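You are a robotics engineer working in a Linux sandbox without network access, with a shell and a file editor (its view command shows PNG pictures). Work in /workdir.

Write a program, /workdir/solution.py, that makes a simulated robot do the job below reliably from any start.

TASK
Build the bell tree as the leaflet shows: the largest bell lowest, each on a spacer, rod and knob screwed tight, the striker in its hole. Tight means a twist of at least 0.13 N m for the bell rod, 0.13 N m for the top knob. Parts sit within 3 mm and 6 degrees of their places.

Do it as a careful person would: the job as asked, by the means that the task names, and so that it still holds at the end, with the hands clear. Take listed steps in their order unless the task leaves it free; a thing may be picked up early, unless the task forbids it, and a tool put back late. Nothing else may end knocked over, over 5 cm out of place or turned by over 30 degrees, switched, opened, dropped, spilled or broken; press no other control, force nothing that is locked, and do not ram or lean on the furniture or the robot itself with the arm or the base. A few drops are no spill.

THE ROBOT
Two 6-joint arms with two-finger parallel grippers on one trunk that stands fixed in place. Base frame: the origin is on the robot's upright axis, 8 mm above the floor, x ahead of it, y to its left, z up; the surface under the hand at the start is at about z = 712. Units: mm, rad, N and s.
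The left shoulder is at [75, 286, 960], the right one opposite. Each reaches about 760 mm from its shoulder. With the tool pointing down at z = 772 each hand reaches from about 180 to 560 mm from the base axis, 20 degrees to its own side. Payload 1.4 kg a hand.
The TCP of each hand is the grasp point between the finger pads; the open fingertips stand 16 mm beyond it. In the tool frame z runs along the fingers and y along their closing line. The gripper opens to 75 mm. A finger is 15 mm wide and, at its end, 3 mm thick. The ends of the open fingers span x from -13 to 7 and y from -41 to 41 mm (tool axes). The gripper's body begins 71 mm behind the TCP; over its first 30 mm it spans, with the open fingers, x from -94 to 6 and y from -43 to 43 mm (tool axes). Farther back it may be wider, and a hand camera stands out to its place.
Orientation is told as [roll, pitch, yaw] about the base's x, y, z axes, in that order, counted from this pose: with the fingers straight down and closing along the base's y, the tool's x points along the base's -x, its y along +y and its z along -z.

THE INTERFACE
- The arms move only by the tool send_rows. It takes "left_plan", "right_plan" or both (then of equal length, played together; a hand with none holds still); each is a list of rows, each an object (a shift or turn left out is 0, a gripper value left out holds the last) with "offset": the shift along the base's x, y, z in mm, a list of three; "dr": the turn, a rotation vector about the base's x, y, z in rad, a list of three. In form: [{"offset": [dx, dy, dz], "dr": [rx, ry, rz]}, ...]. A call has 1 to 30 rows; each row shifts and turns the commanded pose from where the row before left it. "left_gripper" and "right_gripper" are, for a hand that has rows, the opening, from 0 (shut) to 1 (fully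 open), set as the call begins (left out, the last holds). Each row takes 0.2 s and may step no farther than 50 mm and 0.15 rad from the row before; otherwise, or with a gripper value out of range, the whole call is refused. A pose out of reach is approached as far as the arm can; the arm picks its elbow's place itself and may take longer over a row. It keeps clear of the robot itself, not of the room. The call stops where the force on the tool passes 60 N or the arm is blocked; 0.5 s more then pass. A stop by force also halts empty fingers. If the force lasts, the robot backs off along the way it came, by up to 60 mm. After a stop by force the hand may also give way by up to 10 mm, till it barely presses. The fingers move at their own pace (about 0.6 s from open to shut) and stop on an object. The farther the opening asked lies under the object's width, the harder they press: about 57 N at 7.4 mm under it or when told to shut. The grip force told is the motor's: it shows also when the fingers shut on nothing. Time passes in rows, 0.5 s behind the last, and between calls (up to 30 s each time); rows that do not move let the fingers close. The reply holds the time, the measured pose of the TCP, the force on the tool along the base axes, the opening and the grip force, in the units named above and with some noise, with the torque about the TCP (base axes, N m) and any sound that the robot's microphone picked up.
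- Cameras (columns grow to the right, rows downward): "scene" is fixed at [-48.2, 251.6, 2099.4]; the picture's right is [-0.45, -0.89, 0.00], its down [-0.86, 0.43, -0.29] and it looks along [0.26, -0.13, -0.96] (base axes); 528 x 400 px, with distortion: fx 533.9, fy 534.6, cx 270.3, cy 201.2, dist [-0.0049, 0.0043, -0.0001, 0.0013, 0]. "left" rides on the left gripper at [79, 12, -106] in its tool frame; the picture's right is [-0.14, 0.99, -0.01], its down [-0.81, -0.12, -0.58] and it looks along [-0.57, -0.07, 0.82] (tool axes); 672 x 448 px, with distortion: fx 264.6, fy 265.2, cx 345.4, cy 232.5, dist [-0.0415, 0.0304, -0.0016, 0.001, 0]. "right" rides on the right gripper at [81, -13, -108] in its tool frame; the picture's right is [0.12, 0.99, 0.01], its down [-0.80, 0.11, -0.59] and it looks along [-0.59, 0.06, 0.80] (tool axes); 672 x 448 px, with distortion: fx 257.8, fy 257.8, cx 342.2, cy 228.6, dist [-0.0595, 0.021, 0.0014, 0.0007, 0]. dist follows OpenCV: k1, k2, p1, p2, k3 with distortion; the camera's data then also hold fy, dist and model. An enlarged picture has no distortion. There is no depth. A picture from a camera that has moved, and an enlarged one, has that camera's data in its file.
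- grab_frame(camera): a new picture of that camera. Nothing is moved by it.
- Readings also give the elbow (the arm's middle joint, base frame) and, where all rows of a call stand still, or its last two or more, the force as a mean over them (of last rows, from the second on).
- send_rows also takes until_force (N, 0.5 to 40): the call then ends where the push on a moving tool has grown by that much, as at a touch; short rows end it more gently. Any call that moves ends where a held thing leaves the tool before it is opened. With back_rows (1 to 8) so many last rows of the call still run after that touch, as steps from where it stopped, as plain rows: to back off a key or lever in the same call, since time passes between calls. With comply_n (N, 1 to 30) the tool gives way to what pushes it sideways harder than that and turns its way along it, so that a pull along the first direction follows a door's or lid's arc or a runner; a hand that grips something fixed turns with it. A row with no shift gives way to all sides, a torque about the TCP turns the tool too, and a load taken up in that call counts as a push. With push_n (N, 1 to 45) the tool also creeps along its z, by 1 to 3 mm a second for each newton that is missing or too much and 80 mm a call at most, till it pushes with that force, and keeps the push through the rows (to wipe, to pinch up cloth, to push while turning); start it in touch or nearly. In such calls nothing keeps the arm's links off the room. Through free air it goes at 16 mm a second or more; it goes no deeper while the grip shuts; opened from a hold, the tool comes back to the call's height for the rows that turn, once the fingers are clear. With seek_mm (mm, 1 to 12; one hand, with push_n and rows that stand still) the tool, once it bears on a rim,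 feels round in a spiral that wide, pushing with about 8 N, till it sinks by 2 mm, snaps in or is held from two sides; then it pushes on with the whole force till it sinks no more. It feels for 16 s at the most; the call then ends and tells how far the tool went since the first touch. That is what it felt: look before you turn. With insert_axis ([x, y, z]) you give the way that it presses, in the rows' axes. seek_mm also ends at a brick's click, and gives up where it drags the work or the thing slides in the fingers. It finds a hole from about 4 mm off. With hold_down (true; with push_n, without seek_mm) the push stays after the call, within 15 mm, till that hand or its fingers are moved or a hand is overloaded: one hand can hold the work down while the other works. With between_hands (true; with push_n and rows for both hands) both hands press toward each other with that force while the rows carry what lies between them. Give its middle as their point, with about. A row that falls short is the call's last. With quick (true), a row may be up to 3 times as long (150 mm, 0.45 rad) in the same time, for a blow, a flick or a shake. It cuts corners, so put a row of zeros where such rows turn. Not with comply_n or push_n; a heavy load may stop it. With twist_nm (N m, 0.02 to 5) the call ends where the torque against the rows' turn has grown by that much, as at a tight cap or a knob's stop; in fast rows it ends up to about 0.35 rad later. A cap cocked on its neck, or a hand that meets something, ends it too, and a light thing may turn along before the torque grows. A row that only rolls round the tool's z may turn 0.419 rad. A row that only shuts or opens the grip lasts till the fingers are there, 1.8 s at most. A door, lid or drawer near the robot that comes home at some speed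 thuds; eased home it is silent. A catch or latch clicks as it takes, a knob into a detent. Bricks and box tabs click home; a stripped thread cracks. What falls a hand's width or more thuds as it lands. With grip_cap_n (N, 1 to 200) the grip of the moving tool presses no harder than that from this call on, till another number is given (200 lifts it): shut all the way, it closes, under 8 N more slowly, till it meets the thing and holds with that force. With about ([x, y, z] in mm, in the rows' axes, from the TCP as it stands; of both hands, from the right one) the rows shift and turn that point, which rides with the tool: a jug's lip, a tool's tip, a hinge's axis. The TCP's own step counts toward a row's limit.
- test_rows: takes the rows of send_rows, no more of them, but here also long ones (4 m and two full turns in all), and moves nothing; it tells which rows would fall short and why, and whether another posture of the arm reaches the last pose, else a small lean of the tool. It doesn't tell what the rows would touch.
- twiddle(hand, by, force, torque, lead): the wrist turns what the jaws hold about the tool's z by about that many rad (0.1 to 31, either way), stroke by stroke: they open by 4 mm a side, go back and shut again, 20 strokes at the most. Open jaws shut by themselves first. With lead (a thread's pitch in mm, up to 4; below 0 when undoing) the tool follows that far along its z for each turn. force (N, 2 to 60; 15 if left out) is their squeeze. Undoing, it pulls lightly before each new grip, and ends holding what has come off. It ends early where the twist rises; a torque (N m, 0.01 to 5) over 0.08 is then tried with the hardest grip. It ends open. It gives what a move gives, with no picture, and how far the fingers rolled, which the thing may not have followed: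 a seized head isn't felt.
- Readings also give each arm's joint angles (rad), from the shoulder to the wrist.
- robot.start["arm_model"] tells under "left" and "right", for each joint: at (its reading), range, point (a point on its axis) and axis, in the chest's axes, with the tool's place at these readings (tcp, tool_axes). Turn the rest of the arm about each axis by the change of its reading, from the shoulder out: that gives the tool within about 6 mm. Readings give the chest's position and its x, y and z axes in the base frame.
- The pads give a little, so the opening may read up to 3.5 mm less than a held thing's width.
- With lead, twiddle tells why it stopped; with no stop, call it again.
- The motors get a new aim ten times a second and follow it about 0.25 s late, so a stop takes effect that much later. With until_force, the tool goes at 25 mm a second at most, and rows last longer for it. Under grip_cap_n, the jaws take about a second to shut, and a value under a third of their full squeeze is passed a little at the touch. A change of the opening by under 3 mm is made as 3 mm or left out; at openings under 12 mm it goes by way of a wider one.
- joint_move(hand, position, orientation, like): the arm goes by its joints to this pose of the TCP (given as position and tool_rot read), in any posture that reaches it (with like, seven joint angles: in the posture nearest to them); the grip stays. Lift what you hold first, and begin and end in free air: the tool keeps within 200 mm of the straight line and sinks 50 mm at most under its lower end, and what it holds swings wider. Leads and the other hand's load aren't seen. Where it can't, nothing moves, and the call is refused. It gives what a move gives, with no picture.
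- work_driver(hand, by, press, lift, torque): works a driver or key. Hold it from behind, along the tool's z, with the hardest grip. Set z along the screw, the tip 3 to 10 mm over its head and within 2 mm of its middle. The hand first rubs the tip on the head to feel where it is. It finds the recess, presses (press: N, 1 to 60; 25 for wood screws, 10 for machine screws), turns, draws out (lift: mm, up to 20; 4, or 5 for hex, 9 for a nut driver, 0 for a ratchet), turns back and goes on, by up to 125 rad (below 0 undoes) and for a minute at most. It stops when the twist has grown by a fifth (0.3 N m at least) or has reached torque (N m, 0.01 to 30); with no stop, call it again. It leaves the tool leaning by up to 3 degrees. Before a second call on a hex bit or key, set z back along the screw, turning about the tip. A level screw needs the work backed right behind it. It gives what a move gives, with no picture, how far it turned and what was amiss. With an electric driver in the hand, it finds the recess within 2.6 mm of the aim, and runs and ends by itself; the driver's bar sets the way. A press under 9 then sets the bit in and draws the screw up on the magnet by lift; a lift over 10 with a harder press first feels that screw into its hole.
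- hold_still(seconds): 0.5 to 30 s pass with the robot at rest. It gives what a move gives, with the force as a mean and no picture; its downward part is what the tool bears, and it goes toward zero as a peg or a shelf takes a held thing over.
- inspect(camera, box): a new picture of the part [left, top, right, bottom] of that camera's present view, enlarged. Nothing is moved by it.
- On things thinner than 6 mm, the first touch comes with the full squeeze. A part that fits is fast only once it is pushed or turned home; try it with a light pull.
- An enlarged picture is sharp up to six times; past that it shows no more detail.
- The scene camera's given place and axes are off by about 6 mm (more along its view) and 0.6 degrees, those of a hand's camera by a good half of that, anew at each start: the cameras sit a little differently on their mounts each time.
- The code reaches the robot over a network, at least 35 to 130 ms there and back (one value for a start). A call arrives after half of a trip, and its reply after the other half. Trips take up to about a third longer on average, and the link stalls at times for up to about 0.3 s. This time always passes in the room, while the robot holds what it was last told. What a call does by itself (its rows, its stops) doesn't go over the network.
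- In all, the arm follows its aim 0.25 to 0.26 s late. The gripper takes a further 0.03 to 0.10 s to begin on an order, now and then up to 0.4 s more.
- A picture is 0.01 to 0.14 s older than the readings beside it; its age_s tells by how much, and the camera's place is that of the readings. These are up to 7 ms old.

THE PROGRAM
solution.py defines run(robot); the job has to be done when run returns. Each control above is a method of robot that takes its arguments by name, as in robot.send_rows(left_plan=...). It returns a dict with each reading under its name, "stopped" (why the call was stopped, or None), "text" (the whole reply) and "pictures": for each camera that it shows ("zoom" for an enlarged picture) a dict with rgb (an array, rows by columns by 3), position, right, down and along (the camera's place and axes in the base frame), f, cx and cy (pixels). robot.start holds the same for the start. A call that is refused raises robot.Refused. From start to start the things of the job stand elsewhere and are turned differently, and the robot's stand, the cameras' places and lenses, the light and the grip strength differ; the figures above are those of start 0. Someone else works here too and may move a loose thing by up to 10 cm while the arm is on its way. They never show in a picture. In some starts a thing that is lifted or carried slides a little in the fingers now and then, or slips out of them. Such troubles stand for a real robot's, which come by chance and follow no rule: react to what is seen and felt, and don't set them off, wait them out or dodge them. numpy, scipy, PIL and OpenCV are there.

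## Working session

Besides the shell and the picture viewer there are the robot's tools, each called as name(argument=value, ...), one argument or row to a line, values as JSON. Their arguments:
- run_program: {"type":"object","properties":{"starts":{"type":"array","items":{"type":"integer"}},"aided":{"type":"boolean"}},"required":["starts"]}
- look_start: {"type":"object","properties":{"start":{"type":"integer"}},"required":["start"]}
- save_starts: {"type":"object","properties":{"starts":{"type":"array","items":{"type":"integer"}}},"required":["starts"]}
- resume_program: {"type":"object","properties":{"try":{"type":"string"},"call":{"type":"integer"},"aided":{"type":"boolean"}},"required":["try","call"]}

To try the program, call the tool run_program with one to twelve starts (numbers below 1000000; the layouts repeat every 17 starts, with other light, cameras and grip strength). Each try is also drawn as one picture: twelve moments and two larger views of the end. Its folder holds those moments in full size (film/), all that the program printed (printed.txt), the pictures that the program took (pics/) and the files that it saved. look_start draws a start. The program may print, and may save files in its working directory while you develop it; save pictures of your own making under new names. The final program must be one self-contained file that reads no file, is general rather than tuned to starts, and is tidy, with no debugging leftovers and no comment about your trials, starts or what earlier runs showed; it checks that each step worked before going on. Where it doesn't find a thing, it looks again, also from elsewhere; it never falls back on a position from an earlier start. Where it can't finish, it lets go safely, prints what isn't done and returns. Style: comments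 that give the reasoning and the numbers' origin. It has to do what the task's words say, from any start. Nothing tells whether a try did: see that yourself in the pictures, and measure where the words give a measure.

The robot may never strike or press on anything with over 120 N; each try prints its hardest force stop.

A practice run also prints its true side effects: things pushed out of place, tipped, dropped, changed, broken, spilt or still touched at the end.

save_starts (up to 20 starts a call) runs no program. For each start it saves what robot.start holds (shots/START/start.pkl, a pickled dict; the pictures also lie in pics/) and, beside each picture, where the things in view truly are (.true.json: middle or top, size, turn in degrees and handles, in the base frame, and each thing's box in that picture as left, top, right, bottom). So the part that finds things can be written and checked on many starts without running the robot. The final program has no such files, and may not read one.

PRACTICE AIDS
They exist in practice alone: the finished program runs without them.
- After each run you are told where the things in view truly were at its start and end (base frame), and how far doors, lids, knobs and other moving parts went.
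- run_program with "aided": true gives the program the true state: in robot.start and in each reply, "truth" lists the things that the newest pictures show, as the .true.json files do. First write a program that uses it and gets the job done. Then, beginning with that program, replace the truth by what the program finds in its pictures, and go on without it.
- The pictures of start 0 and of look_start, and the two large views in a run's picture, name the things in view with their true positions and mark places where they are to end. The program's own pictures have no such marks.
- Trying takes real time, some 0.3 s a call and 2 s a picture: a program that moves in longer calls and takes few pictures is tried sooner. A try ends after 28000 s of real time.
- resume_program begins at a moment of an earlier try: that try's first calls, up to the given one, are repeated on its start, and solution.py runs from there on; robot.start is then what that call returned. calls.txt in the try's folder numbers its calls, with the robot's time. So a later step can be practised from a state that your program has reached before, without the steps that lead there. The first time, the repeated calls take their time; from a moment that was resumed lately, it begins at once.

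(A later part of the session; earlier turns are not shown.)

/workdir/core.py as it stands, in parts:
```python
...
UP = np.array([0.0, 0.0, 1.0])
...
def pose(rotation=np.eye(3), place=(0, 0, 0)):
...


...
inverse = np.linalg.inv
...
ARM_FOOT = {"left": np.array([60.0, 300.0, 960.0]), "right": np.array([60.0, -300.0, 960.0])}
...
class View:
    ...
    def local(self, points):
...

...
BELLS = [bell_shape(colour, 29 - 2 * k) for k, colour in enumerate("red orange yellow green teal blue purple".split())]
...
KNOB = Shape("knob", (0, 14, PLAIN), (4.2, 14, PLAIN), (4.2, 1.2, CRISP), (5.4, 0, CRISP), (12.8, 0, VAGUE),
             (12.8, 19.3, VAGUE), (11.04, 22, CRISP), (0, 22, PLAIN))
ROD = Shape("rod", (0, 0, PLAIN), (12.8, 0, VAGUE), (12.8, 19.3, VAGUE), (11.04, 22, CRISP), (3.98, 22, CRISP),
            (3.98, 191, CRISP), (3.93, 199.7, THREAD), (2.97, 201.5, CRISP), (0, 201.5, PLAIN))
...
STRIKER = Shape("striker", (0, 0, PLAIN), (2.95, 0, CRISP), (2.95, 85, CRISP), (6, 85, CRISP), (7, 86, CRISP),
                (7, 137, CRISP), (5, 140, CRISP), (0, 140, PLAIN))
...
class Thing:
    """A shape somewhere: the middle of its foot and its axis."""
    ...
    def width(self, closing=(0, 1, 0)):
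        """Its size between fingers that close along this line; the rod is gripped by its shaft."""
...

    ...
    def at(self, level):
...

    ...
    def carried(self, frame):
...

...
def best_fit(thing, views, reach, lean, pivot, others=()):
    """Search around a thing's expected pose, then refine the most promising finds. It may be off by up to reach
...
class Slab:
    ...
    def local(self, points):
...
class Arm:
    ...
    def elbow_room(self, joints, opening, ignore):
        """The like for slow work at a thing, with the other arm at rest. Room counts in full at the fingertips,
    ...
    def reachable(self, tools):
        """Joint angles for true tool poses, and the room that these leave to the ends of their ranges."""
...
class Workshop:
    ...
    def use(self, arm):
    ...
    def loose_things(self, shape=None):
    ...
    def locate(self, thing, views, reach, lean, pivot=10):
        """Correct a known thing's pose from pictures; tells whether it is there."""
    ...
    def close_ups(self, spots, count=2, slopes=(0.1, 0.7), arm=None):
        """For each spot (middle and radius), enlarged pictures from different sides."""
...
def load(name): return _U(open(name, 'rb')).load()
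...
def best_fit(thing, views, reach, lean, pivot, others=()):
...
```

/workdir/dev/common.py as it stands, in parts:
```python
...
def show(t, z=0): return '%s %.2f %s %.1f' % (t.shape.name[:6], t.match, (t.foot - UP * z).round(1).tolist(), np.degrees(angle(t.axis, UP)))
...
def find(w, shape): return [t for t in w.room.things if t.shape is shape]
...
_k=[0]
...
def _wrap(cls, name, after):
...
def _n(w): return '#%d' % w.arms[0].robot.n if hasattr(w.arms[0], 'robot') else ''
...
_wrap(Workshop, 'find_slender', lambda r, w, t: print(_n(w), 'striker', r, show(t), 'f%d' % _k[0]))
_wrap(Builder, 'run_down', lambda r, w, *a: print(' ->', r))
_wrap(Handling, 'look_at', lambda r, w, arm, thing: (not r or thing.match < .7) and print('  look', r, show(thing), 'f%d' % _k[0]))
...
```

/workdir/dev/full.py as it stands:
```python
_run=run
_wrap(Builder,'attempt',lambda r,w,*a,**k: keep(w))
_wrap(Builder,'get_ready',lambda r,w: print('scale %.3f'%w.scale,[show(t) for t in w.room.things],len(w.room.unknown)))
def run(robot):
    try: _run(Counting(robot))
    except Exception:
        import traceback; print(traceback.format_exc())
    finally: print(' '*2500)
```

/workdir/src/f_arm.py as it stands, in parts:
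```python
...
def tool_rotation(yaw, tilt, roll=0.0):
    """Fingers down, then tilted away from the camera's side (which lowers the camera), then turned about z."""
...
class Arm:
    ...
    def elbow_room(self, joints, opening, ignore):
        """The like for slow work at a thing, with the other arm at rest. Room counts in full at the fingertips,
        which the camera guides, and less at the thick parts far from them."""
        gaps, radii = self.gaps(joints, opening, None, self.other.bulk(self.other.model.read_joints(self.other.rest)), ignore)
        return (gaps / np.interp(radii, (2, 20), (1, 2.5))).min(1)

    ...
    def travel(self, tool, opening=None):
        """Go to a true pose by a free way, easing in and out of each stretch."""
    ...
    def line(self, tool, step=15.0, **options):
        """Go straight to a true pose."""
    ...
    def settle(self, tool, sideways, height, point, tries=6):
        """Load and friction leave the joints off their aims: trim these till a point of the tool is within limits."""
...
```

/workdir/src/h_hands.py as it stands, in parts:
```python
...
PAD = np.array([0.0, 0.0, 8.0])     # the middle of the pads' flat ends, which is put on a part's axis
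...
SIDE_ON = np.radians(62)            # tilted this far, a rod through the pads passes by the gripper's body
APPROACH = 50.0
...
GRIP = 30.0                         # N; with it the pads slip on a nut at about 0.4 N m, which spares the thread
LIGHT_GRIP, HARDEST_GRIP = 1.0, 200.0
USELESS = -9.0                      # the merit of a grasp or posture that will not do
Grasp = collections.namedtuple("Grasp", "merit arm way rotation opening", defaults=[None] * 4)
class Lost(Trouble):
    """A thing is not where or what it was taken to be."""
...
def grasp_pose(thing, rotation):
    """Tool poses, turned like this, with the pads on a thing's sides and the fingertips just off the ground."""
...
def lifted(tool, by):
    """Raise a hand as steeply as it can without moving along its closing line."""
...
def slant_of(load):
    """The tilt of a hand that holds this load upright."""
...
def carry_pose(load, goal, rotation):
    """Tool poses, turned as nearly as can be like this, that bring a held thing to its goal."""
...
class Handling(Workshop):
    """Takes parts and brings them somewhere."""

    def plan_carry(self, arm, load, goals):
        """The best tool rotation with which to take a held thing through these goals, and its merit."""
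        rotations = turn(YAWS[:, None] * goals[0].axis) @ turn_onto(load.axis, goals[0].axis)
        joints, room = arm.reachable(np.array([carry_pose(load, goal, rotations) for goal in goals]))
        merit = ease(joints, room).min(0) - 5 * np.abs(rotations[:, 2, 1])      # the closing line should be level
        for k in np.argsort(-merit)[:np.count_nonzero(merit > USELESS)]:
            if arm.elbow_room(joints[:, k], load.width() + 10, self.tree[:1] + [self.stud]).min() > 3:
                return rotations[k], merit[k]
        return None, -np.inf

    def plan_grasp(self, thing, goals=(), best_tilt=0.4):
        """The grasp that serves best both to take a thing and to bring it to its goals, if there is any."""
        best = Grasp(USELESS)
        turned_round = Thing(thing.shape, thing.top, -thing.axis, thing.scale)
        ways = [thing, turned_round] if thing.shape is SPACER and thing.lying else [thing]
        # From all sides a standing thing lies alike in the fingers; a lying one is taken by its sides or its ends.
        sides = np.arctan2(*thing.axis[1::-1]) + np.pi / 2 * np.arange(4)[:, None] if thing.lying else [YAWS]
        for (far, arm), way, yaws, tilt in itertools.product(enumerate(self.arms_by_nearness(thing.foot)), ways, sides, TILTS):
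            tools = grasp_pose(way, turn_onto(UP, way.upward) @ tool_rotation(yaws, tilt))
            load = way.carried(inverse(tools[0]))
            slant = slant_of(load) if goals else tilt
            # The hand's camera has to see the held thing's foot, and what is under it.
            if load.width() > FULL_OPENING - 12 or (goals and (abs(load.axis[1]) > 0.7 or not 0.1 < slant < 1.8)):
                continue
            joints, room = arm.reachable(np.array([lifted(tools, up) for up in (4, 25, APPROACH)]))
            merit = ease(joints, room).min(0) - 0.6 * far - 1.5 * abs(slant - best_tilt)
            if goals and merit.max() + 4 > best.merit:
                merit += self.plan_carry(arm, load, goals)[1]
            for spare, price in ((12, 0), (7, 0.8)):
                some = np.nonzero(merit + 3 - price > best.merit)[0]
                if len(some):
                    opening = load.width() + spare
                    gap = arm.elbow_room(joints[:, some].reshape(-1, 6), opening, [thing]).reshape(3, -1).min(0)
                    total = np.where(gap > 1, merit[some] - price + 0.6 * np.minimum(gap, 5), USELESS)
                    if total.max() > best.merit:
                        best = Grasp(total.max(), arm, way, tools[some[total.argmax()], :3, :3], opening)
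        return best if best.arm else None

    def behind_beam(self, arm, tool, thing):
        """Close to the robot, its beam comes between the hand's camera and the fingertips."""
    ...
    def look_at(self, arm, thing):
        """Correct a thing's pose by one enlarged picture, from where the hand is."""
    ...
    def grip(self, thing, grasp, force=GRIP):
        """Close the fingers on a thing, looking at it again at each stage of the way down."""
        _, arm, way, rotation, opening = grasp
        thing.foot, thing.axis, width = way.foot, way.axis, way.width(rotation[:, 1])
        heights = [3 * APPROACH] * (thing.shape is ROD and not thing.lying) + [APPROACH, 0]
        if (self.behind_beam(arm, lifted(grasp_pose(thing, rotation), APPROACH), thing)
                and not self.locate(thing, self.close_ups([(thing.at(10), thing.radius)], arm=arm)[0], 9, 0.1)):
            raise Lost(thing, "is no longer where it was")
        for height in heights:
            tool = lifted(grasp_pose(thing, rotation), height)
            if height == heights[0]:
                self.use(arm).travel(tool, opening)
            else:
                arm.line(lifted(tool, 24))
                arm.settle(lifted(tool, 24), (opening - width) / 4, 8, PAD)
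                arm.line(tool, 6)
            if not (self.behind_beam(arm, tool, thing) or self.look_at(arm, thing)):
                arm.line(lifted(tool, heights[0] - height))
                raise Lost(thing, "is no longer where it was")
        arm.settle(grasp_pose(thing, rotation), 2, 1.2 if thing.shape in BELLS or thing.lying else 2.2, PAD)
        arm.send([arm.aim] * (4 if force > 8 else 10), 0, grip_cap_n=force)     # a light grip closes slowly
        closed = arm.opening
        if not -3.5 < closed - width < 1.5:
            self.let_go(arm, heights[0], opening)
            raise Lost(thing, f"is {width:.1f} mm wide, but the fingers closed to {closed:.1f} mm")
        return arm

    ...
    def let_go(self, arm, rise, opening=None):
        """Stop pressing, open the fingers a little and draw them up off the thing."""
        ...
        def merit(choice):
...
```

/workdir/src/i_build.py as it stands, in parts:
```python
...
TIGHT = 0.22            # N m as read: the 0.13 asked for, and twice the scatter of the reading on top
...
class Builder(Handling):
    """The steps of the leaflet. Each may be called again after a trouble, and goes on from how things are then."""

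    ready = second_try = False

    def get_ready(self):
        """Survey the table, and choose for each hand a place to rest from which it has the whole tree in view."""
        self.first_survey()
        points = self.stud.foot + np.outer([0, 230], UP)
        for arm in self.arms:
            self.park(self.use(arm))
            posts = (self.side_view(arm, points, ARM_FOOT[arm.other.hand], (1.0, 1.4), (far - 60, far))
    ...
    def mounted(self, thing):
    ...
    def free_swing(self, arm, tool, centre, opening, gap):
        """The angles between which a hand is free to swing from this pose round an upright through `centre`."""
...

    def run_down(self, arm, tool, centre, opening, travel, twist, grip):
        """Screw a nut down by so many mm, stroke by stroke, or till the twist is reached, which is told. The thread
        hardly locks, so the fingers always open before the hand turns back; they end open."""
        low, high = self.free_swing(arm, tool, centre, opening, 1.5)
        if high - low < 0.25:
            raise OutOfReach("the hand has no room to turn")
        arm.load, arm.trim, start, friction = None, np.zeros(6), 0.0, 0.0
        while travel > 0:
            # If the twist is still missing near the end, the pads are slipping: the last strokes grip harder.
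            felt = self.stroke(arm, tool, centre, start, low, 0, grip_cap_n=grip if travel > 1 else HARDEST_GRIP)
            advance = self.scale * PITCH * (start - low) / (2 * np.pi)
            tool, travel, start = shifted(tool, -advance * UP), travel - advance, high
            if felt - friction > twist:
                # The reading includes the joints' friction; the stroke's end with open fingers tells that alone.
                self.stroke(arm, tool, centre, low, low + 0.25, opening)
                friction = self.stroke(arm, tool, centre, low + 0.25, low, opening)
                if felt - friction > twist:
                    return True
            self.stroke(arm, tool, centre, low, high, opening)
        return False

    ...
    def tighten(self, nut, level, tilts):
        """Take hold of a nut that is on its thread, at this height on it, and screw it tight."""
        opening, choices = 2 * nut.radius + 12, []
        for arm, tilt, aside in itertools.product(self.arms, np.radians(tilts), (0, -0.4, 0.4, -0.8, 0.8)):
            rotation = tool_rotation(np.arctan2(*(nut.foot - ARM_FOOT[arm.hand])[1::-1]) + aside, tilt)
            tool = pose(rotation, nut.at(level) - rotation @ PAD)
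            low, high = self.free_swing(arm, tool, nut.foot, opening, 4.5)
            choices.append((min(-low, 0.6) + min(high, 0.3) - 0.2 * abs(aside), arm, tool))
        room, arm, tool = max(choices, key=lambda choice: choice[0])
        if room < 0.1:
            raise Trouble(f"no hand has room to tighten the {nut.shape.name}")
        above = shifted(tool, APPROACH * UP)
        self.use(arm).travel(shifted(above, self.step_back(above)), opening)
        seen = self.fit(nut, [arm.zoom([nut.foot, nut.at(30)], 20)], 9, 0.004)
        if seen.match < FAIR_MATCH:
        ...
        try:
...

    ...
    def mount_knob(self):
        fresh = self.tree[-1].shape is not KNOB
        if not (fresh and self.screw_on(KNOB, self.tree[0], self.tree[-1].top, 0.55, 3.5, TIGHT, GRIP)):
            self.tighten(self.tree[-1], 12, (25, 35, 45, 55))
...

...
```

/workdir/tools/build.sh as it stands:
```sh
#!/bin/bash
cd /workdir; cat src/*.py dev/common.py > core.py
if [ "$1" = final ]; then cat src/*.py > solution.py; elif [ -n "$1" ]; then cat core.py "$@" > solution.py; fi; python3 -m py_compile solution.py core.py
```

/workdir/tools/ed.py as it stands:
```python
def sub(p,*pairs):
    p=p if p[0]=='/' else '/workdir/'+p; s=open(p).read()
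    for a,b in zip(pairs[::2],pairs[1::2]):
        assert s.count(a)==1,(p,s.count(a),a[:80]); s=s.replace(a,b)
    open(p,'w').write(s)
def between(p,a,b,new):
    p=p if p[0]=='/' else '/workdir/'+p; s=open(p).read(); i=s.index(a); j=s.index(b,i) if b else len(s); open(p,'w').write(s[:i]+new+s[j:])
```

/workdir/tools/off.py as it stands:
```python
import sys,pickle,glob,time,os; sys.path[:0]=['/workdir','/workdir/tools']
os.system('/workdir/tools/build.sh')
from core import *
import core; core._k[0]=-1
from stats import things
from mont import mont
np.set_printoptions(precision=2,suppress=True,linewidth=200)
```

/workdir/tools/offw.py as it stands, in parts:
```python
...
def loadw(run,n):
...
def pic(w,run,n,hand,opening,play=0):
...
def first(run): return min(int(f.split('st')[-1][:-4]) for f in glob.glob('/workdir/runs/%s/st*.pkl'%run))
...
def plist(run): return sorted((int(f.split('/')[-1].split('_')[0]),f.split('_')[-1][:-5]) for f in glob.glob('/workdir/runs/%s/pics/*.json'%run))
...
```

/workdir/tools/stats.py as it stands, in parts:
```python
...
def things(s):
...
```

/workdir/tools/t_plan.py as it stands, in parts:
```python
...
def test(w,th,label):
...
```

```bash
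cd /workdir && cat > tools/t2.py <<'E'
from offw import *
run='038_start102'
w=loadw(run,905)
ns=[n for n,k in plist(run) if n>=993][:26]
for a in ns[::2]:
    d=json.load(open(glob.glob('/workdir/runs/%s/pics/%03d_*.json'%(run,a))[0])); v=pic(w,run,a,'left',40)
    h=best_fit(w.hole,[v],8,.004,1,[]); l=v.local(h.top)
    print(a,d['position'],d['along'],d.get('age_s'),(l/l[2]*300).round(2),np.degrees(v.joints).round(2))
E
python3 tools/t2.py; sed -n '/^class ArmModel/,/^def /p' src/c_calib.py
```

```text
993 [171.2, 90.8, 1092.0] [0.8791, -0.2321, -0.4161] 0.018 [  10.3  -175.08  300.  ] [-33.08 -17.66 117.65  39.51  10.86 -55.62]
1002 [171.2, 90.8, 1092.0] [0.8791, -0.2321, -0.4161] 0.031 [   8.76 -171.78  300.  ] [-33.08 -17.66 117.65  39.51  10.86 -55.62]
1011 [171.2, 90.8, 1092.0] [0.8791, -0.2321, -0.4161] 0.043 [   9.89 -173.04  300.  ] [-33.08 -17.66 117.65  39.51  10.86 -55.62]
1016 [171.2, 90.8, 1092.0] [0.8791, -0.2321, -0.4161] 0.02 [  10.57 -173.82  300.  ] [-33.08 -17.66 117.65  39.51  10.86 -55.62]
1036 [171.4, 90.9, 1092.0] [0.8793, -0.2316, -0.4161] 0.021 [  10.67 -173.8   300.  ] [-33.03 -17.65 117.65  39.5   10.87 -55.61]
1045 [171.4, 90.9, 1092.0] [0.8793, -0.2316, -0.4161] 0.049 [  10.71 -173.71  300.  ] [-33.03 -17.65 117.65  39.5   10.87 -55.61]
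1054 [171.4, 90.9, 1092.0] [0.8793, -0.2316, -0.4161] 0.021 [  10.41 -173.15  300.  ] [-33.03 -17.65 117.65  39.5   10.87 -55.61]
1063 [171.4, 90.9, 1092.0] [0.8793, -0.2316, -0.4161] 0.032 [  10.81 -173.66  300.  ] [-33.03 -17.65 117.65  39.5   10.87 -55.61]
1072 [171.4, 90.9, 1092.0] [0.8793, -0.2316, -0.4161] 0.037 [   9.96 -172.43  300.  ] [-33.03 -17.65 117.65  39.5   10.87 -55.61]
1092 [171.4, 90.9, 1092.0] [0.8793, -0.2317, -0.4161] 0.051 [  10.83 -173.55  300.  ] [-33.03 -17.65 117.65  39.5   10.87 -55.61]
1113 [171.4, 90.9, 1092.0] [0.8793, -0.2317, -0.4161] 0.037 [  10.89 -173.4   300.  ] [-33.03 -17.65 117.65  39.5   10.87 -55.61]
1117 [171.4, 90.9, 1092.0] [0.8793, -0.2316, -0.4161] 0.02 [  10.77 -173.21  300.  ] [-33.03 -17.65 117.65  39.5   10.87 -55.61]
1122 [171.4, 90.9, 1092.0] [0.8793, -0.2317, -0.4161] 0.035 [  10.72 -173.11  300.  ] [-33.03 -17.65 117.65  39.5   10.87 -55.61]
class ArmModel:
    """Turns poses as they are read into true ones, and back."""

    def __init__(self, hand, start):
        told = start["arm_model"][hand]
        tool = pose(Rotation.from_matrix(np.transpose(told["tool_axes"])).as_matrix(),
                    np.add(told["tcp"], ARM_FOOT[hand] * UP))
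        self.hand = hand
        self.told_mount = inverse(tool) @ View(start["pictures"][hand]).frame
        self.mount_shift = np.zeros(3)
        self.errors = ERROR_MEAN.copy()

    def mount(self, errors=None):
        """The camera in tool axes. It turns about the fingertips, since those were measured directly."""
        errors = self.errors if errors is None else errors
        return turned(shifted(self.told_mount, self.mount_shift), errors[11:14], FINGER_END * [1, 0, 1])

    def joint_error(self, q, play, errors=None):
        errors = self.errors if errors is None else errors
        tool, points, axes = forward(self.hand, q)
        lever = np.cross(axes, apply(tool, HAND_WEIGHT_AT)[..., None, :] - points)[..., 2] / 300
        slack = np.multiply.outer(play, np.eye(6)[0]) + np.tanh(lever / 0.02) * [0, 0, 0, 1, 1, 1]
        return errors[:6] + lever * np.r_[0, errors[6:10], errors[9]] + slack * errors[10]

    def foot(self, errors=None):
        errors = self.errors if errors is None else errors
        return turned(pose(place=errors[16:]), np.r_[errors[14:16], 0], ARM_FOOT[self.hand])

    def true_pose(self, q, play=0.0, errors=None):
        """Where the tool is when the joints read q. play is -1 or 1 after a swing one way or the other."""
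        return self.foot(errors) @ forward(self.hand, q + self.joint_error(q, play, errors))[0]

    def read_joints(self, true):
        """What the joints read when the tool truly has this pose."""
        q = joint_angles(self.hand, inverse(self.foot()) @ true)
        return q - self.joint_error(q - self.joint_error(q, 0.0), 0.0)

    def register(self, view, play):
        """Give a new picture the true poses of its camera and tool."""
        view.hand, view.play = self.hand, play
        view.joints = joint_angles(self.hand, view.frame @ inverse(self.told_mount))
        self.correct(view)

    def correct(self, view, scatter=0.0):
        view.tool = self.true_pose(view.joints + scatter, view.play)
        view.frame = view.tool @ self.mount()

    def fit_mount(self, sightings):
        """Shift the camera so that its lines of sight meet the fingertips; gives the worst miss."""
        tips, sights = map(np.array, zip(*sightings))
        rays = unit(sights @ self.told_mount[:3, :3].T)
        place = nearest_to_lines(tips, rays)[0]
        self.mount_shift = place - self.told_mount[:3, 3]
        return norm(np.cross(tips - place, rays)).max()


def finger_end(side, opening):
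```

```bash
cd /workdir && cat > tools/p.py <<'E'
from ed import *
h='src/h_hands.py'
sub(h,'''        for k in np.argsort(-merit)[:np.count_nonzero(merit > USELESS)]:
            if arm.elbow_room(joints[:, k], load.width() + 10, self.tree[:1] + [self.stud]).min() > 3:
                return rotations[k], merit[k]
        return None, -np.inf
''','''        best = None, USELESS
        for k in np.argsort(-merit):
            if merit[k] > best[1]:
                gap = arm.elbow_room(joints[:, k], load.width() + 10, self.tree[:1] + [self.stud]).min()
                total = merit[k] - 0.15 * max((15 if load.shape is STRIKER else 7) - gap, 0)    # the tree rocks at a touch
                if gap > 3 and total > best[1]:
                    best = rotations[k], total
        return best
''',
'''            if goals and merit.max() + 4 > best.merit:
                merit += self.plan_carry(arm, load, goals)[1]
''','''            if goals and merit.max() + 1 + for_room(np.inf) > best.merit:
                rotation, gain = self.plan_carry(arm, load, goals)
                merit += -np.inf if rotation is None else gain
''',
'merit + 3 - price > best.merit','merit + for_room(np.inf) - price > best.merit',
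'0.6 * np.minimum(gap, 5)','for_room(gap)',
'''        best = Grasp(USELESS)
''','''        def for_room(gap):
            return np.interp(gap, (0, 5, 15), (0, 3, 3 + thing.slender))

        best = Grasp(USELESS)
''')
sub('dev/common.py',"_wrap(Builder, 'run_down'","_wrap(Builder, 'stand_up', lambda r, w, arm, s: print(_n(w), 'stood', show(s), 'f%d' % _k[0]))\n_wrap(Builder, 'run_down'")
E
cd tools && python3 p.py && cd .. && tools/build.sh dev/full.py && cat > tools/t1.py <<'E'
from offw import *
for run,n in (('038_start102',905),('037_start104',770)):
    w=loadw(run,n); st=find(w,STRIKER)[0]; goals=[Thing(STRIKER,f,UP,w.scale) for f in (w.hole.top+40*UP,w.hole.top-15*UP)]
    t0=time.time(); g=w.plan_grasp(st,goals,.5); w.room.things.remove(st); load=st.carried(inverse(grasp_pose(st,g.rotation)))
    R,m=w.plan_carry(g.arm,load,goals); j=g.arm.reachable(np.array([carry_pose(load,x,R) for x in goals]))
    print(g.arm.hand,g.merit,np.degrees(slant_of(load)),m,np.degrees(j[0]),j[1],g.arm.elbow_room(j[0],25,[]),time.time()-t0)
    s=Thing(STRIKER,w.hole.top-19*UP,[.06,.06,1],w.scale); g=w.plan_grasp(s); print(g.arm.hand,g.merit,g.arm.elbow_room(g.arm.reachable(grasp_pose(s,g.rotation))[0],25,[]))
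w=loadw('037_start104',383); t0=time.time(); rod=w.tree[0]
g=w.plan_grasp(w.loose_things(BELLS[2])[0],[Thing(BELLS[2],f,UP,w.scale) for f in (rod.top+40*UP,rod.top-96*UP)],.8); print(g.merit,time.time()-t0)
E
python3 tools/t1.py
```

```text
right 4.266758773771489 35.0 -0.052445600655224967 [[ 25.16  22.52  99.94  41.48 -30.76 -58.59]
 [ 25.21  27.29 106.56  30.07 -30.75 -58.54]] [0.76 0.76] [10.    9.77] 1.0838367938995361
right 3.6906220451166254 [8.69]
right 4.375296126720269 35.0 0.05045029859684813 [[ 26.52  27.85  91.14  43.87 -26.39 -49.83]
 [ 26.52  32.14  97.84  32.85 -26.39 -49.83]] [0.77 0.84] [10. 10.] 0.9738268852233887
right 3.7404648186573413 [9.34]
4.964514523637522 0.08989071846008301
```

```bash
cd /workdir && cat > tools/p.py <<'E'
from ed import *
sub('src/h_hands.py','0.15 * max((15 if load.shape is STRIKER else 7) - gap, 0)    #','0.25 * max((10 if load.shape is STRIKER else 6) - gap, 0)    #',
'np.interp(gap, (0, 5, 15), (0, 3, 3 + thing.slender))','np.interp(gap, (0, 5, 10), (0, 3, 3 + thing.slender))')
E
cd tools && python3 p.py && cd .. && tools/build.sh dev/full.py && cat > tools/sum.sh <<'E'
#!/bin/bash
cd /workdir; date
for d in runs/$1_start*; do echo "== $d"; grep "== state" $d/printed.txt | sed -n '1p;2p;16,20p' | tr '\n' ' '; echo; echo "wiggles $(grep -c wiggle $d/printed.txt) aligns $(grep -c aligned $d/printed.txt) None $(grep -c None $d/printed.txt)"; grep -n "Trying\|Giving\|built\|cleared\|Error\|striker [TF]\|stood\| put \|^   #\|-> \|look False\|seated False" $d/printed.txt | grep -v "thud" | cut -c1-190; done
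E
chmod +x tools/sum.sh
```

```text
(no output)
```

run_program(
  starts=[112,107],
)

```text
start 112: the program ran to its end; ended at 1745 s after 855 calls; force stops 0; side effects: none; picture: runs/039_start112/film.png
truly, at the start (base frame, mm): wooden spacer middle [222.0, -92.0, 745.0], turned -146.0 degrees; red banded bell middle [356.0, 527.0, 731.0], turned 179.0 degrees; wooden spacer middle [345.0, -221.0, 745.0], turned -72.0 degrees; orange banded bell middle [230.0, 126.0, 744.0], turned 5.0 degrees; wooden spacer middle [516.0, -18.0, 745.0], turned 49.0 degrees; yellow banded bell middle [544.0, 425.0, 731.0], turned 167.0 degrees; wooden spacer middle [432.0, -219.0, 745.0], turned -40.0 degrees; green banded bell middle [187.0, 331.0, 740.0], turned 82.0 degrees; wooden spacer middle [504.0, 22.0, 745.0], turned -125.0 degrees; teal banded bell middle [543.0, 133.0, 731.0], turned -4.0 degrees; wooden spacer middle [456.0, -149.0, 745.0], turned -79.0 degrees; blue banded bell middle [327.0, 206.0, 744.0], turned 84.0 degrees; wooden spacer middle [276.0, -310.0, 745.0], turned -52.0 degrees; purple banded bell middle [537.0, 335.0, 731.0], turned 60.0 degrees; bell striker middle [486.0, -195.0, 802.0], turned -87.0 degrees; bell rod middle [477.0, -43.0, 832.0], turned -150.0 degrees
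truly, at the end (base frame, mm): red banded bell middle [413.0, 91.0, 793.0], turned 80.0 degrees; orange banded bell middle [413.0, 91.0, 816.0], turned 72.0 degrees; yellow banded bell middle [413.0, 91.0, 839.0], turned 122.0 degrees; green banded bell middle [413.0, 91.0, 862.0], turned 80.0 degrees; teal banded bell middle [413.0, 91.0, 884.0], turned -12.0 degrees; blue banded bell middle [413.0, 91.0, 907.0], turned 78.0 degrees; purple banded bell middle [413.0, 92.0, 930.0], turned 32.0 degrees; bell striker middle [417.0, 19.0, 806.0], turned -15.0 degrees; bell rod middle [413.0, 91.0, 855.0], turned 143.0 degrees; top knob middle [413.0, 91.0, 951.0], turned -71.0 degrees; bell tree work board middle [365.0, 88.0, 739.0], turned -87.0 degrees; bell tree base middle [414.0, 81.0, 752.0], turned -87.0 degrees

start 107: the program ran to its end; ended at 1737 s after 806 calls; force stops 0; side effects: none; picture: runs/039_start107/film.png
truly, at the start (base frame, mm): wooden spacer middle [605.0, -12.0, 731.0], turned -102.0 degrees; red banded bell middle [288.0, 100.0, 744.0], turned -121.0 degrees; wooden spacer middle [514.0, -13.0, 745.0], turned -156.0 degrees; orange banded bell middle [230.0, 325.0, 741.0], turned -6.0 degrees; wooden spacer middle [363.0, 58.0, 745.0], turned -91.0 degrees; yellow banded bell middle [592.0, 388.0, 730.0], turned -58.0 degrees; wooden spacer middle [440.0, -253.0, 745.0], turned 168.0 degrees; green banded bell middle [365.0, 207.0, 744.0], turned -108.0 degrees; wooden spacer middle [591.0, -127.0, 745.0], turned -76.0 degrees; teal banded bell middle [539.0, 238.0, 744.0], turned -46.0 degrees; wooden spacer middle [501.0, -220.0, 745.0], turned 137.0 degrees; blue banded bell middle [362.0, 488.0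, 744.0], turned -84.0 degrees; wooden spacer middle [281.0, 11.0, 745.0], turned 124.0 degrees; purple banded bell middle [499.0, 403.0, 744.0], turned -84.0 degrees; bell striker middle [560.0, -166.0, 804.0], turned -84.0 degrees; bell rod middle [553.0, -64.0, 834.0], turned -9.0 degrees
truly, at the end (base frame, mm): wooden spacer middle [605.0, -12.0, 731.0], turned -102.0 degrees; red banded bell middle [468.0, 122.0, 795.0], turned -91.0 degrees; wooden spacer middle [514.0, -13.0, 745.0], turned -156.0 degrees; orange banded bell middle [469.0, 121.0, 818.0], turned -21.0 degrees; yellow banded bell middle [592.0, 388.0, 730.0], turned -58.0 degrees; wooden spacer middle [468.0, 122.0, 837.0], turned -157.0 degrees; green banded bell middle [365.0, 207.0, 744.0], turned -108.0 degrees; wooden spacer middle [591.0, -127.0, 745.0], turned -76.0 degrees; teal banded bell middle [539.0, 238.0, 744.0], turned -46.0 degrees; wooden spacer middle [501.0, -220.0, 745.0], turned 137.0 degrees; blue banded bell middle [362.0, 488.0, 744.0], turned -84.0 degrees; purple banded bell middle [500.0, 403.0, 744.0], turned -84.0 degrees; bell striker middle [561.0, -166.0, 804.0], turned -84.0 degrees; bell rod middle [469.0, 122.0, 858.0], turned 98.0 degrees; top knob middle [280.0, 182.0, 746.0], turned 53.0 degrees; bell tree work board middle [419.0, 117.0, 739.0], turned -84.0 degrees
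```

```bash
cd /workdir && tools/sum.sh 039
```

```text
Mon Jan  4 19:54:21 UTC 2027
== runs/039_start107
== state 150 t 270 == state 230 t 666 
wiggles 2 aligns 6 None 0
11: -0.08/1.1 -0.05 -0.00 0.02 0.04 -0.03 0.02 0.02 -0.02 0.02 0.04 0.04 -0.02 0.06 -0.01 0.02 0.14 0.01/0.2 -> True
12: 0.38/1.1 0.01/0.2 -> True
42:#327 put orange 0.00 [306.9, 51.1, 738.9] 0.0
61:  look False yellow 0.88 [587.2, 386.0, 725.4] 0.5 f65
62:Trying again: the yellow bell is no longer where it was.
63:   seated False 0.14 [-2.81  0.96 -3.94] 0.5 f66
65:  look False yellow 0.89 [587.3, 385.9, 725.4] 0.5 f68
66:Trying again: the yellow bell is no longer where it was.
67:   seated False 0.16 [ 0.21  1.18 -3.6 ] 1.7 f69
69:  look False yellow 0.88 [587.3, 385.6, 725.3] 0.5 f71
70:Trying again: the yellow bell is no longer where it was.
71:   seated False 0.13 [ 1.03  1.19 -7.59] 0.7 f72
73:  look False yellow 0.87 [587.4, 385.8, 725.3] 0.6 f74
74:Trying again: the yellow bell is no longer where it was.
75:   seated False 0.16 [-0.41  0.2  -5.35] 1.1 f75
77:  look False yellow 0.87 [587.3, 386.5, 725.7] 0.6 f77
78:Trying again: the yellow bell is no longer where it was.
79:   seated False 0.13 [-2.07  5.17 -3.41] 1.8 f78
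81:  look False yellow 0.87 [587.3, 387.0, 725.6] 0.6 f80
82:Giving up: the yellow bell is no longer where it was. Not done: the yellow bell, the green bell's spacer, the green bell, the teal bell's spacer, the teal bell, the blue bell's spacer, th
== runs/039_start112
== state 156 t 295 == state 227 t 692 == state 651 t 1498 == state 780 t 2639 == state 853 t 2954 
wiggles 4 aligns 17 None 0
10: 0.01/1.2 0.06 0.01 0.02 -0.03 0.02 0.08 0.02 0.01 0.03 0.10 0.03 0.03 0.01 -0.02 0.13 0.06/0.2 -> False
11: 0.42/0.9 0.08/0.2 -> True
78:#465 put green  0.00 [412.4, 305.9, 736.9] 0.0
139:Trying again: the left arm stopped: stopped in row 23 (left hand): the held thing left the tool; the commanded pose is now the measured one.
140: 0.40/1.2 0.03/0.2 -> True
143:#785 striker True strike 0.70 [488.5, -192.9, 735.0] 4.7 f162
151:#848 stood strike 0.78 [423.4, 17.2, 741.5] 0.3 f178
152:#853 striker True strike 0.77 [420.9, 19.0, 741.0] 0.4 f179
154:The bell tree is built: rod and knob are tight, and the striker stands in its hole.
```

```bash
cd /workdir && sed -n '58,62p' runs/039_start107/printed.txt | cut -c1-200; sed -n '131,153p' runs/039_start112/printed.txt | cut -c1-330; python3 tools/mont.py my/a.png 3 450 runs/039_start107/fit0{64,65,68}.jpg
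```

```text
   seated True 0.63 [ 1.23  0.91 -1.27] 1.4 f63
== state 385 t 974
#385 grip yellow 0.90 [586.7, 385.9, 725.1] 0.1 left merit 4.9 tilt 45 open 62
  look False yellow 0.88 [587.2, 386.0, 725.4] 0.5 f65
Trying again: the yellow bell is no longer where it was.
   seated True 0.72 [ 1.93 -0.31  1.51] 1.3 f153
== state 651 t 1498
#651 grip knob 0.79 [341.5, 71.6, 736.1] 0.2 left merit 4.8 tilt 30 open 37
  held -0.7 [ 6.34 -0.   20.24]
    r 0.72 0.51 [-1.  -1.4 17.4] 0.3    l 0.72 0.68 [ 0.7 -0.1 15.9] 0.4 f159
   aligned [ 0.12  0.3  16.42] top [ 0.01 -0.95 -1.17]
   in [ 0.35 -0.16 -2.38]
 0.05/1.2 0.04 0.01 0.02 -0.00 0.03 0.01 0.02 0.00 0.06 0.07 0.02 0.04 0.01 0.07 0.05   #701 stopped in row 23 (left hand): the held thing left the tool; the commanded pose is now the measured one
Trying again: the left arm stopped: stopped in row 23 (left hand): the held thing left the tool; the commanded pose is now the measured one.
 0.40/1.2 0.03/0.2 -> True
   seated True 0.68 [1.13 1.43 3.  ] 0.4 f161
== state 780 t 2639
#785 striker True strike 0.70 [488.5, -192.9, 735.0] 4.7 f162
#785 grip strike 0.70 [488.5, -192.9, 735.0] 4.7 right merit 5.6 tilt 35 open 25
  held -1.4 [56.    0.   84.43]
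    l 0.89 0.77 [ 1.3 -5.6 13.9] 2.0    r 0.85 0.78 [-0.5 -3.2 14.8] 6.6 f168
    l 0.71 0.61 [-5.   1.7  5.5] 5.7    r 0.83 0.76 [-1.8 -2.4 11.4] 3.1 f172
    l 0.87 0.77 [ 0.6 -1.2 16.4] 2.8    r 0.83 0.77 [ 0.  -2.6 19.1] 0.6 f176
   aligned [ 0.03 -0.83 16.63] top [ 0.97 -0.5   2.81]
   in [-0.52  0.47 -8.73]
#848 stood strike 0.78 [423.4, 17.2, 741.5] 0.3 f178
#853 striker True strike 0.77 [420.9, 19.0, 741.0] 0.4 f179
== state 853 t 2954
```

View /workdir/my/a.png

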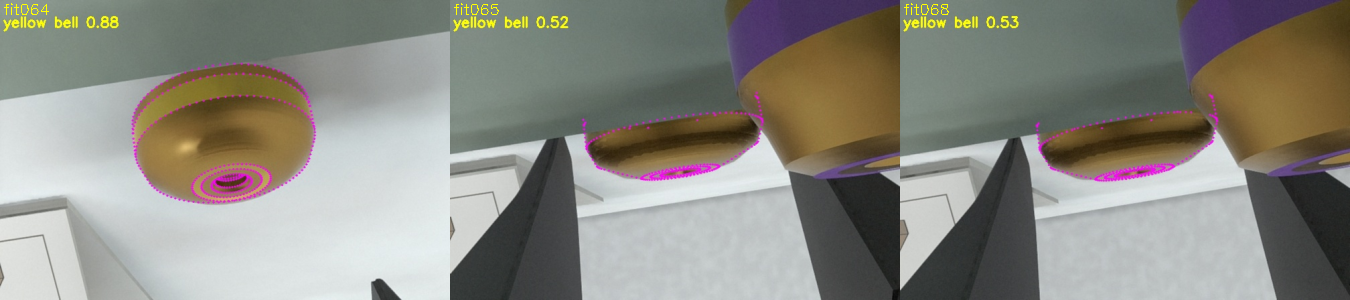

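```bash
cd /workdir && cat > tools/p.py <<'E'
from ed import *
h='src/h_hands.py'; i='src/i_build.py'
sub('src/f_arm.py','np.interp(radii, (2, 20), (1, 2.5))','np.interp(radii, (2, 10), (1, 2.5))')
between(h,'        heights = [3 * APPROACH]','        arm.settle(grasp_pose','''        rise = APPROACH * (3 if thing.shape is ROD and not thing.lying else 1)
        above = lifted(grasp_pose(thing, rotation), rise)
        hidden = self.behind_beam(arm, above, thing)
        there = hidden and self.locate(thing, self.close_ups([(thing.at(10), thing.radius)], arm=arm)[0], 9, 0.1)
        self.use(arm).travel(above, opening)
        if not (there if hidden else self.look_at(arm, thing)):
            raise Lost(thing, "is no longer where it was")
        if rise > APPROACH:
            arm.line(lifted(grasp_pose(thing, rotation), APPROACH))
            self.look_at(arm, thing)
        tool = grasp_pose(thing, rotation)
        arm.line(lifted(tool, 24))
        arm.settle(lifted(tool, 24), (opening - width) / 4, 8, PAD)
        arm.line(tool, 6)
        if not self.behind_beam(arm, tool, thing):
            self.look_at(arm, thing)        # from so low it may not show well; then the fingers tell if it is there
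''')
sub(h,'self.let_go(arm, heights[0], opening)','self.let_go(arm, rise, opening)',
'''    """Takes parts and brings them somewhere."""
''','''    """Takes parts and brings them somewhere."""

    second_try = False      # whether the present step has failed before
''',
'''- 1.5 * abs(slant - best_tilt)
''','''- 1.5 * abs(slant - best_tilt)
            if self.second_try:     # so as not to fail in the same way again
                merit -= 0.7 * arm.random.random() + 0.4 * arm.random.random(len(yaws))
''')
sub(i,'    ready = second_try = False','    ready = False','opening, 1.5)','opening, 1)','opening, 4.5)','opening, 3)',
'grip_cap_n=grip if travel > 1 else HARDEST_GRIP','grip_cap_n=grip if travel > 1 else 1.5 * grip',
'0.55, 3.5, TIGHT, GRIP','0.55, 5, TIGHT, GRIP',
'''travel, twist, grip)
        finally:''','''travel, twist, grip)
        except Trouble as trouble:      # the pads may jump off a nut as it comes tight; it is then gripped anew
            print(f"While screwing on the {shape.name}, {trouble}")
            return False
        finally:''')
E
cd tools && python3 p.py && cd .. && tools/build.sh dev/full.py && sed -i 's/try: p,R=w.better_place(arm,goals,.7); g2.*/try: out+=" slant %.0f"%np.degrees(s0)/' tools/t_plan.py && cat > tools/t1.py <<'E'
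from t_plan import *
for run in ('037_start102','037_start104','039_start107','039_start112'):
    w=loadw(run,first(run)); print(run)
    rod=find(w,ROD)[0]; g=w.plan_grasp(rod,[Thing(ROD,f,UP,w.scale) for f in (w.stud.top+40*UP,w.stud.foot+4*UP)],SIDE_ON+.05); print('rod',g.merit,g.arm.hand)
    w.room.things.remove(rod); nut=Thing(ROD,w.stud.foot,UP,w.scale); w.mounted(nut); opening=2*nut.radius+12
    for tilt in (58,60):
        ch=[]
        for arm, aside in itertools.product(w.arms, (0, -0.4, 0.4, -0.8, 0.8)):
            rotation = tool_rotation(np.arctan2(*(nut.foot - ARM_FOOT[arm.hand])[1::-1]) + aside, np.radians(tilt))
            tool = pose(rotation, nut.at(20) - rotation @ PAD)
            low, high = w.free_swing(arm, tool, nut.foot, opening, 3)
            ch.append((round(min(-low, 0.6) + min(high, 0.3) - 0.2 * abs(aside),2), arm.hand, aside))
        print(' ',tilt,max(ch,key=lambda c:c[0]))
    for shape in (*BELLS,KNOB):
        th=find(w,shape)[0]; test(w,th,show(th)); w.room.things.remove(th)
E
python3 tools/t1.py
```

```text
037_start102
rod 5.908012110593313 right
  58 (np.float64(0.85), 'left', 0)
  60 (0.82, 'left', -0.4)
  red be 0.92 [388.5, 283.1, 730.9] 0.2 direct left m5.0 yaw -0 tilt 40 0s
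  orange 0.91 [219.3, 226.7, 729.7] 0.4 direct right m2.9 yaw 143 tilt 45 0s
  yellow 0.89 [487.0, 438.8, 718.2] 0.3 direct left m4.8 yaw 60 tilt 40 0s
  green  0.92 [236.0, 75.3, 730.8] 0.1 direct left m4.4 yaw -135 tilt 45 0s
  teal b 0.93 [555.3, 152.9, 718.2] 0.4 direct left m5.0 yaw -15 tilt 40 0s
  blue b 0.88 [370.8, 429.6, 726.4] 25.3 direct left m4.9 yaw 33 tilt 26 0s
  purple 0.89 [559.3, 387.6, 719.5] 0.4 direct left m5.0 yaw 15 tilt 40 0s
  knob 0.68 [191.7, 39.6, 727.7] 90.6 reloc cam 3.4 rest -1.0 slant -116 right m0.5 yaw -8 tilt -25 1s
037_start104
rod 5.973988694594446 right
  58 (0.9, 'left', 0)
  60 (0.9, 'left', 0)
  red be 0.84 [423.9, 299.7, 734.2] 0.2 direct left m5.0 yaw 0 tilt 40 0s
  orange 0.86 [238.5, 134.3, 732.3] 25.7 direct right m3.0 yaw 159 tilt 41 0s
  yellow 0.91 [604.0, 329.5, 721.1] 0.1 direct left m5.0 yaw 0 tilt 40 0s
  green  0.86 [247.1, -7.8, 732.8] 0.9 direct right m4.6 yaw 82 tilt 40 0s
  teal b 0.86 [571.8, 115.3, 720.3] 0.3 direct left m5.0 yaw -23 tilt 40 0s
  blue b 0.87 [391.0, 386.5, 735.2] 0.2 direct left m5.0 yaw 15 tilt 40 0s
  purple 0.84 [531.3, 55.1, 734.5] 0.1 direct left m5.0 yaw -30 tilt 40 0s
  knob 0.79 [344.6, 95.1, 733.5] 0.5 direct left m5.0 yaw -37 tilt 39 0s
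039_start107
rod 5.969268018745738 right
  58 (0.9, 'right', 0)
  60 (0.82, 'right', 0.4)
  red be 0.83 [280.5, 98.7, 738.6] 0.4 direct left m5.0 yaw -45 tilt 40 0s
  orange 0.92 [227.6, 325.7, 736.3] 25.8 reloc cam 11.2 rest 2.4 slant -40 left m2.6 yaw 21 tilt -15 0s
  yellow 0.90 [586.7, 385.9, 725.1] 0.1 direct left m5.0 yaw 7 tilt 40 0s
  green  0.90 [358.3, 205.3, 739.0] 0.4 direct left m5.0 yaw -15 tilt 40 0s
  teal b 0.90 [532.6, 235.8, 739.0] 0.2 direct left m5.0 yaw -8 tilt 40 0s
  blue b 0.90 [356.2, 487.9, 739.0] 0.3 direct left m5.0 yaw 30 tilt 40 0s
  purple 0.86 [493.8, 401.4, 739.2] 0.5 direct left m5.0 yaw 15 tilt 40 0s
  knob 0.81 [273.4, 180.5, 737.3] 0.6 direct left m4.8 yaw -75 tilt 40 0s
039_start112
rod 5.966542163727977 right
  58 (0.9, 'right', 0)
  60 (0.9, 'right', 0)
  red be 0.86 [363.9, 528.8, 723.8] 0.2 direct left m4.8 yaw 67 tilt 40 0s
  orange 0.90 [236.7, 126.5, 736.0] 0.4 direct left m3.9 yaw -120 tilt 50 0s
  yellow 0.92 [551.9, 425.9, 724.0] 0.1 direct left m5.0 yaw 15 tilt 40 0s
  green  0.87 [196.4, 334.4, 733.4] 26.2 reloc cam 4.0 rest 1.8 slant -45 left m1.5 yaw 0 tilt -19 1s
  teal b 0.90 [549.4, 132.0, 723.3] 0.3 direct left m5.0 yaw -23 tilt 40 0s
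  blue b 0.90 [333.4, 206.4, 737.3] 0.2 direct left m5.0 yaw -22 tilt 40 0s
  purple 0.85 [543.8, 335.1, 724.5] 0.2 direct left m5.0 yaw 0 tilt 40 0s
  knob 0.79 [341.5, 71.6, 736.1] 0.2 direct left m4.8 yaw -7 tilt 40 0s
```

```bash
cd /workdir && cat > tools/p.py <<'E'
from ed import *
sub('src/h_hands.py','np.where(gap > 1, merit[some]','np.where(gap > 1 - 1.5 * self.second_try, merit[some]')
E
cd tools && python3 p.py && cd .. && tools/build.sh dev/full.py
```

```text
(no output)
```

run_program(
  starts=[103,111],
)

```text
start 103: the program ran to its end; ended at 498 s after 207 calls; force stops 0; side effects: none; picture: runs/040_start103/film.png
truly, at the start (base frame, mm): wooden spacer middle [343.0, -176.0, 733.0], turned -25.0 degrees; red banded bell middle [353.0, 400.0, 732.0], turned -84.0 degrees; wooden spacer middle [350.0, -262.0, 733.0], turned 52.0 degrees; orange banded bell middle [216.0, 141.0, 732.0], turned -12.0 degrees; wooden spacer middle [305.0, -3.0, 733.0], turned 106.0 degrees; yellow banded bell middle [419.0, 488.0, 732.0], turned -84.0 degrees; wooden spacer middle [378.0, -24.0, 733.0], turned 122.0 degrees; green banded bell middle [202.0, 248.0, 732.0], turned 107.0 degrees; wooden spacer middle [509.0, -9.0, 733.0], turned 50.0 degrees; teal banded bell middle [551.0, 102.0, 719.0], turned -35.0 degrees; wooden spacer middle [306.0, -117.0, 733.0], turned 142.0 degrees; blue banded bell middle [274.0, 538.0, 726.0], turned -92.0 degrees; wooden spacer middle [458.0, -183.0, 733.0], turned -120.0 degrees; purple banded bell middle [428.0, 560.0, 719.0], turned 59.0 degrees; bell striker middle [500.0, -140.0, 789.0], turned -84.0 degrees; bell rod middle [473.0, -7.0, 818.0], turned 53.0 degrees
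truly, at the end (base frame, mm): wooden spacer middle [344.0, -176.0, 733.0], turned -25.0 degrees; red banded bell middle [353.0, 400.0, 732.0], turned -84.0 degrees; wooden spacer middle [350.0, -262.0, 733.0], turned 52.0 degrees; orange banded bell middle [216.0, 141.0, 732.0], turned -12.0 degrees; wooden spacer middle [305.0, -3.0, 733.0], turned 106.0 degrees; yellow banded bell middle [419.0, 488.0, 732.0], turned -84.0 degrees; wooden spacer middle [378.0, -24.0, 733.0], turned 122.0 degrees; green banded bell middle [202.0, 248.0, 732.0], turned 107.0 degrees; wooden spacer middle [509.0, -9.0, 733.0], turned 50.0 degrees; teal banded bell middle [551.0, 102.0, 719.0], turned -35.0 degrees; wooden spacer middle [306.0, -117.0, 733.0], turned 142.0 degrees; blue banded bell middle [274.0, 538.0, 726.0], turned -92.0 degrees; wooden spacer middle [458.0, -183.0, 733.0], turned -120.0 degrees; purple banded bell middle [428.0, 560.0, 719.0], turned 59.0 degrees; bell striker middle [501.0, -140.0, 789.0], turned -84.0 degrees; bell rod middle [411.0, 134.0, 841.0], turned 51.0 degrees

start 111: the program ran to its end; ended at 1586 s after 813 calls; force stops 0; side effects: none; picture: runs/040_start111/film.png
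truly, at the start (base frame, mm): wooden spacer middle [494.0, -131.0, 734.0], turned 29.0 degrees; red banded bell middle [467.0, 267.0, 733.0], turned -95.0 degrees; wooden spacer middle [375.0, -63.0, 734.0], turned -151.0 degrees; orange banded bell middle [306.0, 249.0, 733.0], turned -84.0 degrees; wooden spacer middle [326.0, -127.0, 734.0], turned 65.0 degrees; yellow banded bell middle [549.0, 340.0, 733.0], turned -95.0 degrees; wooden spacer middle [289.0, -205.0, 734.0], turned -37.0 degrees; green banded bell middle [271.0, 113.0, 729.0], turned 127.0 degrees; wooden spacer middle [357.0, -126.0, 734.0], turned 98.0 degrees; teal banded bell middle [530.0, 409.0, 728.0], turned 20.0 degrees; wooden spacer middle [493.0, -231.0, 734.0], turned 10.0 degrees; blue banded bell middle [437.0, 355.0, 733.0], turned -95.0 degrees; wooden spacer middle [357.0, -219.0, 734.0], turned -91.0 degrees; purple banded bell middle [648.0, 258.0, 720.0], turned -16.0 degrees; bell striker middle [505.0, -296.0, 790.0], turned -95.0 degrees; bell rod middle [512.0, -191.0, 820.0], turned -145.0 degrees
truly, at the end (base frame, mm): wooden spacer middle [471.0, -8.0, 890.0], turned -5.0 degrees; red banded bell middle [472.0, -7.0, 782.0], turned -125.0 degrees; wooden spacer middle [471.0, -8.0, 868.0], turned -159.0 degrees; orange banded bell middle [471.0, -8.0, 804.0], turned -63.0 degrees; wooden spacer middle [471.0, -8.0, 800.0], turned 68.0 degrees; yellow banded bell middle [472.0, -8.0, 827.0], turned -140.0 degrees; wooden spacer middle [472.0, -9.0, 777.0], turned -77.0 degrees; green banded bell middle [471.0, -9.0, 849.0], turned -5.0 degrees; wooden spacer middle [471.0, -8.0, 823.0], turned 96.0 degrees; teal banded bell middle [471.0, -8.0, 872.0],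 turned -37.0 degrees; wooden spacer middle [471.0, -8.0, 913.0], turned 100.0 degrees; blue banded bell middle [471.0, -8.0, 894.0], turned -140.0 degrees; wooden spacer middle [472.0, -8.0, 845.0], turned -78.0 degrees; purple banded bell middle [471.0, -8.0, 917.0], turned -54.0 degrees; bell striker middle [465.0, -79.0, 794.0], turned -7.0 degrees; bell rod middle [472.0, -8.0, 842.0], turned -119.0 degrees
```

```bash
cd /workdir && tools/sum.sh 040
```

```text
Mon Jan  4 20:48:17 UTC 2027
== runs/040_start103
== state 150 t 282 
wiggles 0 aligns 1 None 0
9: -0.01/1.2 0.01 0.06 -0.06 -0.00 0.03 0.03 0.00 0.03 0.05 0.03 0.06 -0.00Giving up: 300.0 is not a number from 1 to 200. Not done: the rod, the red bell's spacer, the red bell, the orange 
== runs/040_start111
== state 153 t 305 == state 217 t 645 == state 613 t 1511 == state 674 t 2413 == state 812 t 2800 
wiggles 2 aligns 18 None 1
10: 0.07/1.2 -0.01 0.06 0.05 0.01 0.06 0.01 0.09 0.02 0.03 0.05 0.01 0.13 -0.01/0.2 -> True
11: 0.30/1.2 0.01/0.2 -> True
132: 0.04/1.0 -0.04 0.03 -0.01 0.01 0.05 0.01 0.01 0.04 0.07 -0.01 0.12 0.09 0.07 0.08 0.15 0.73 0.01/0.2 -> True
135:#680 striker True strike 0.76 [511.0, -292.2, 723.6] 5.3 f172
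153:#807 stood strike 0.77 [471.9, -79.8, 728.1] 0.5 f215
154:#812 striker True strike 0.72 [471.9, -77.4, 728.9] 0.3 f216
156:The bell tree is built: rod and knob are tight, and the striker stands in its hole.
```

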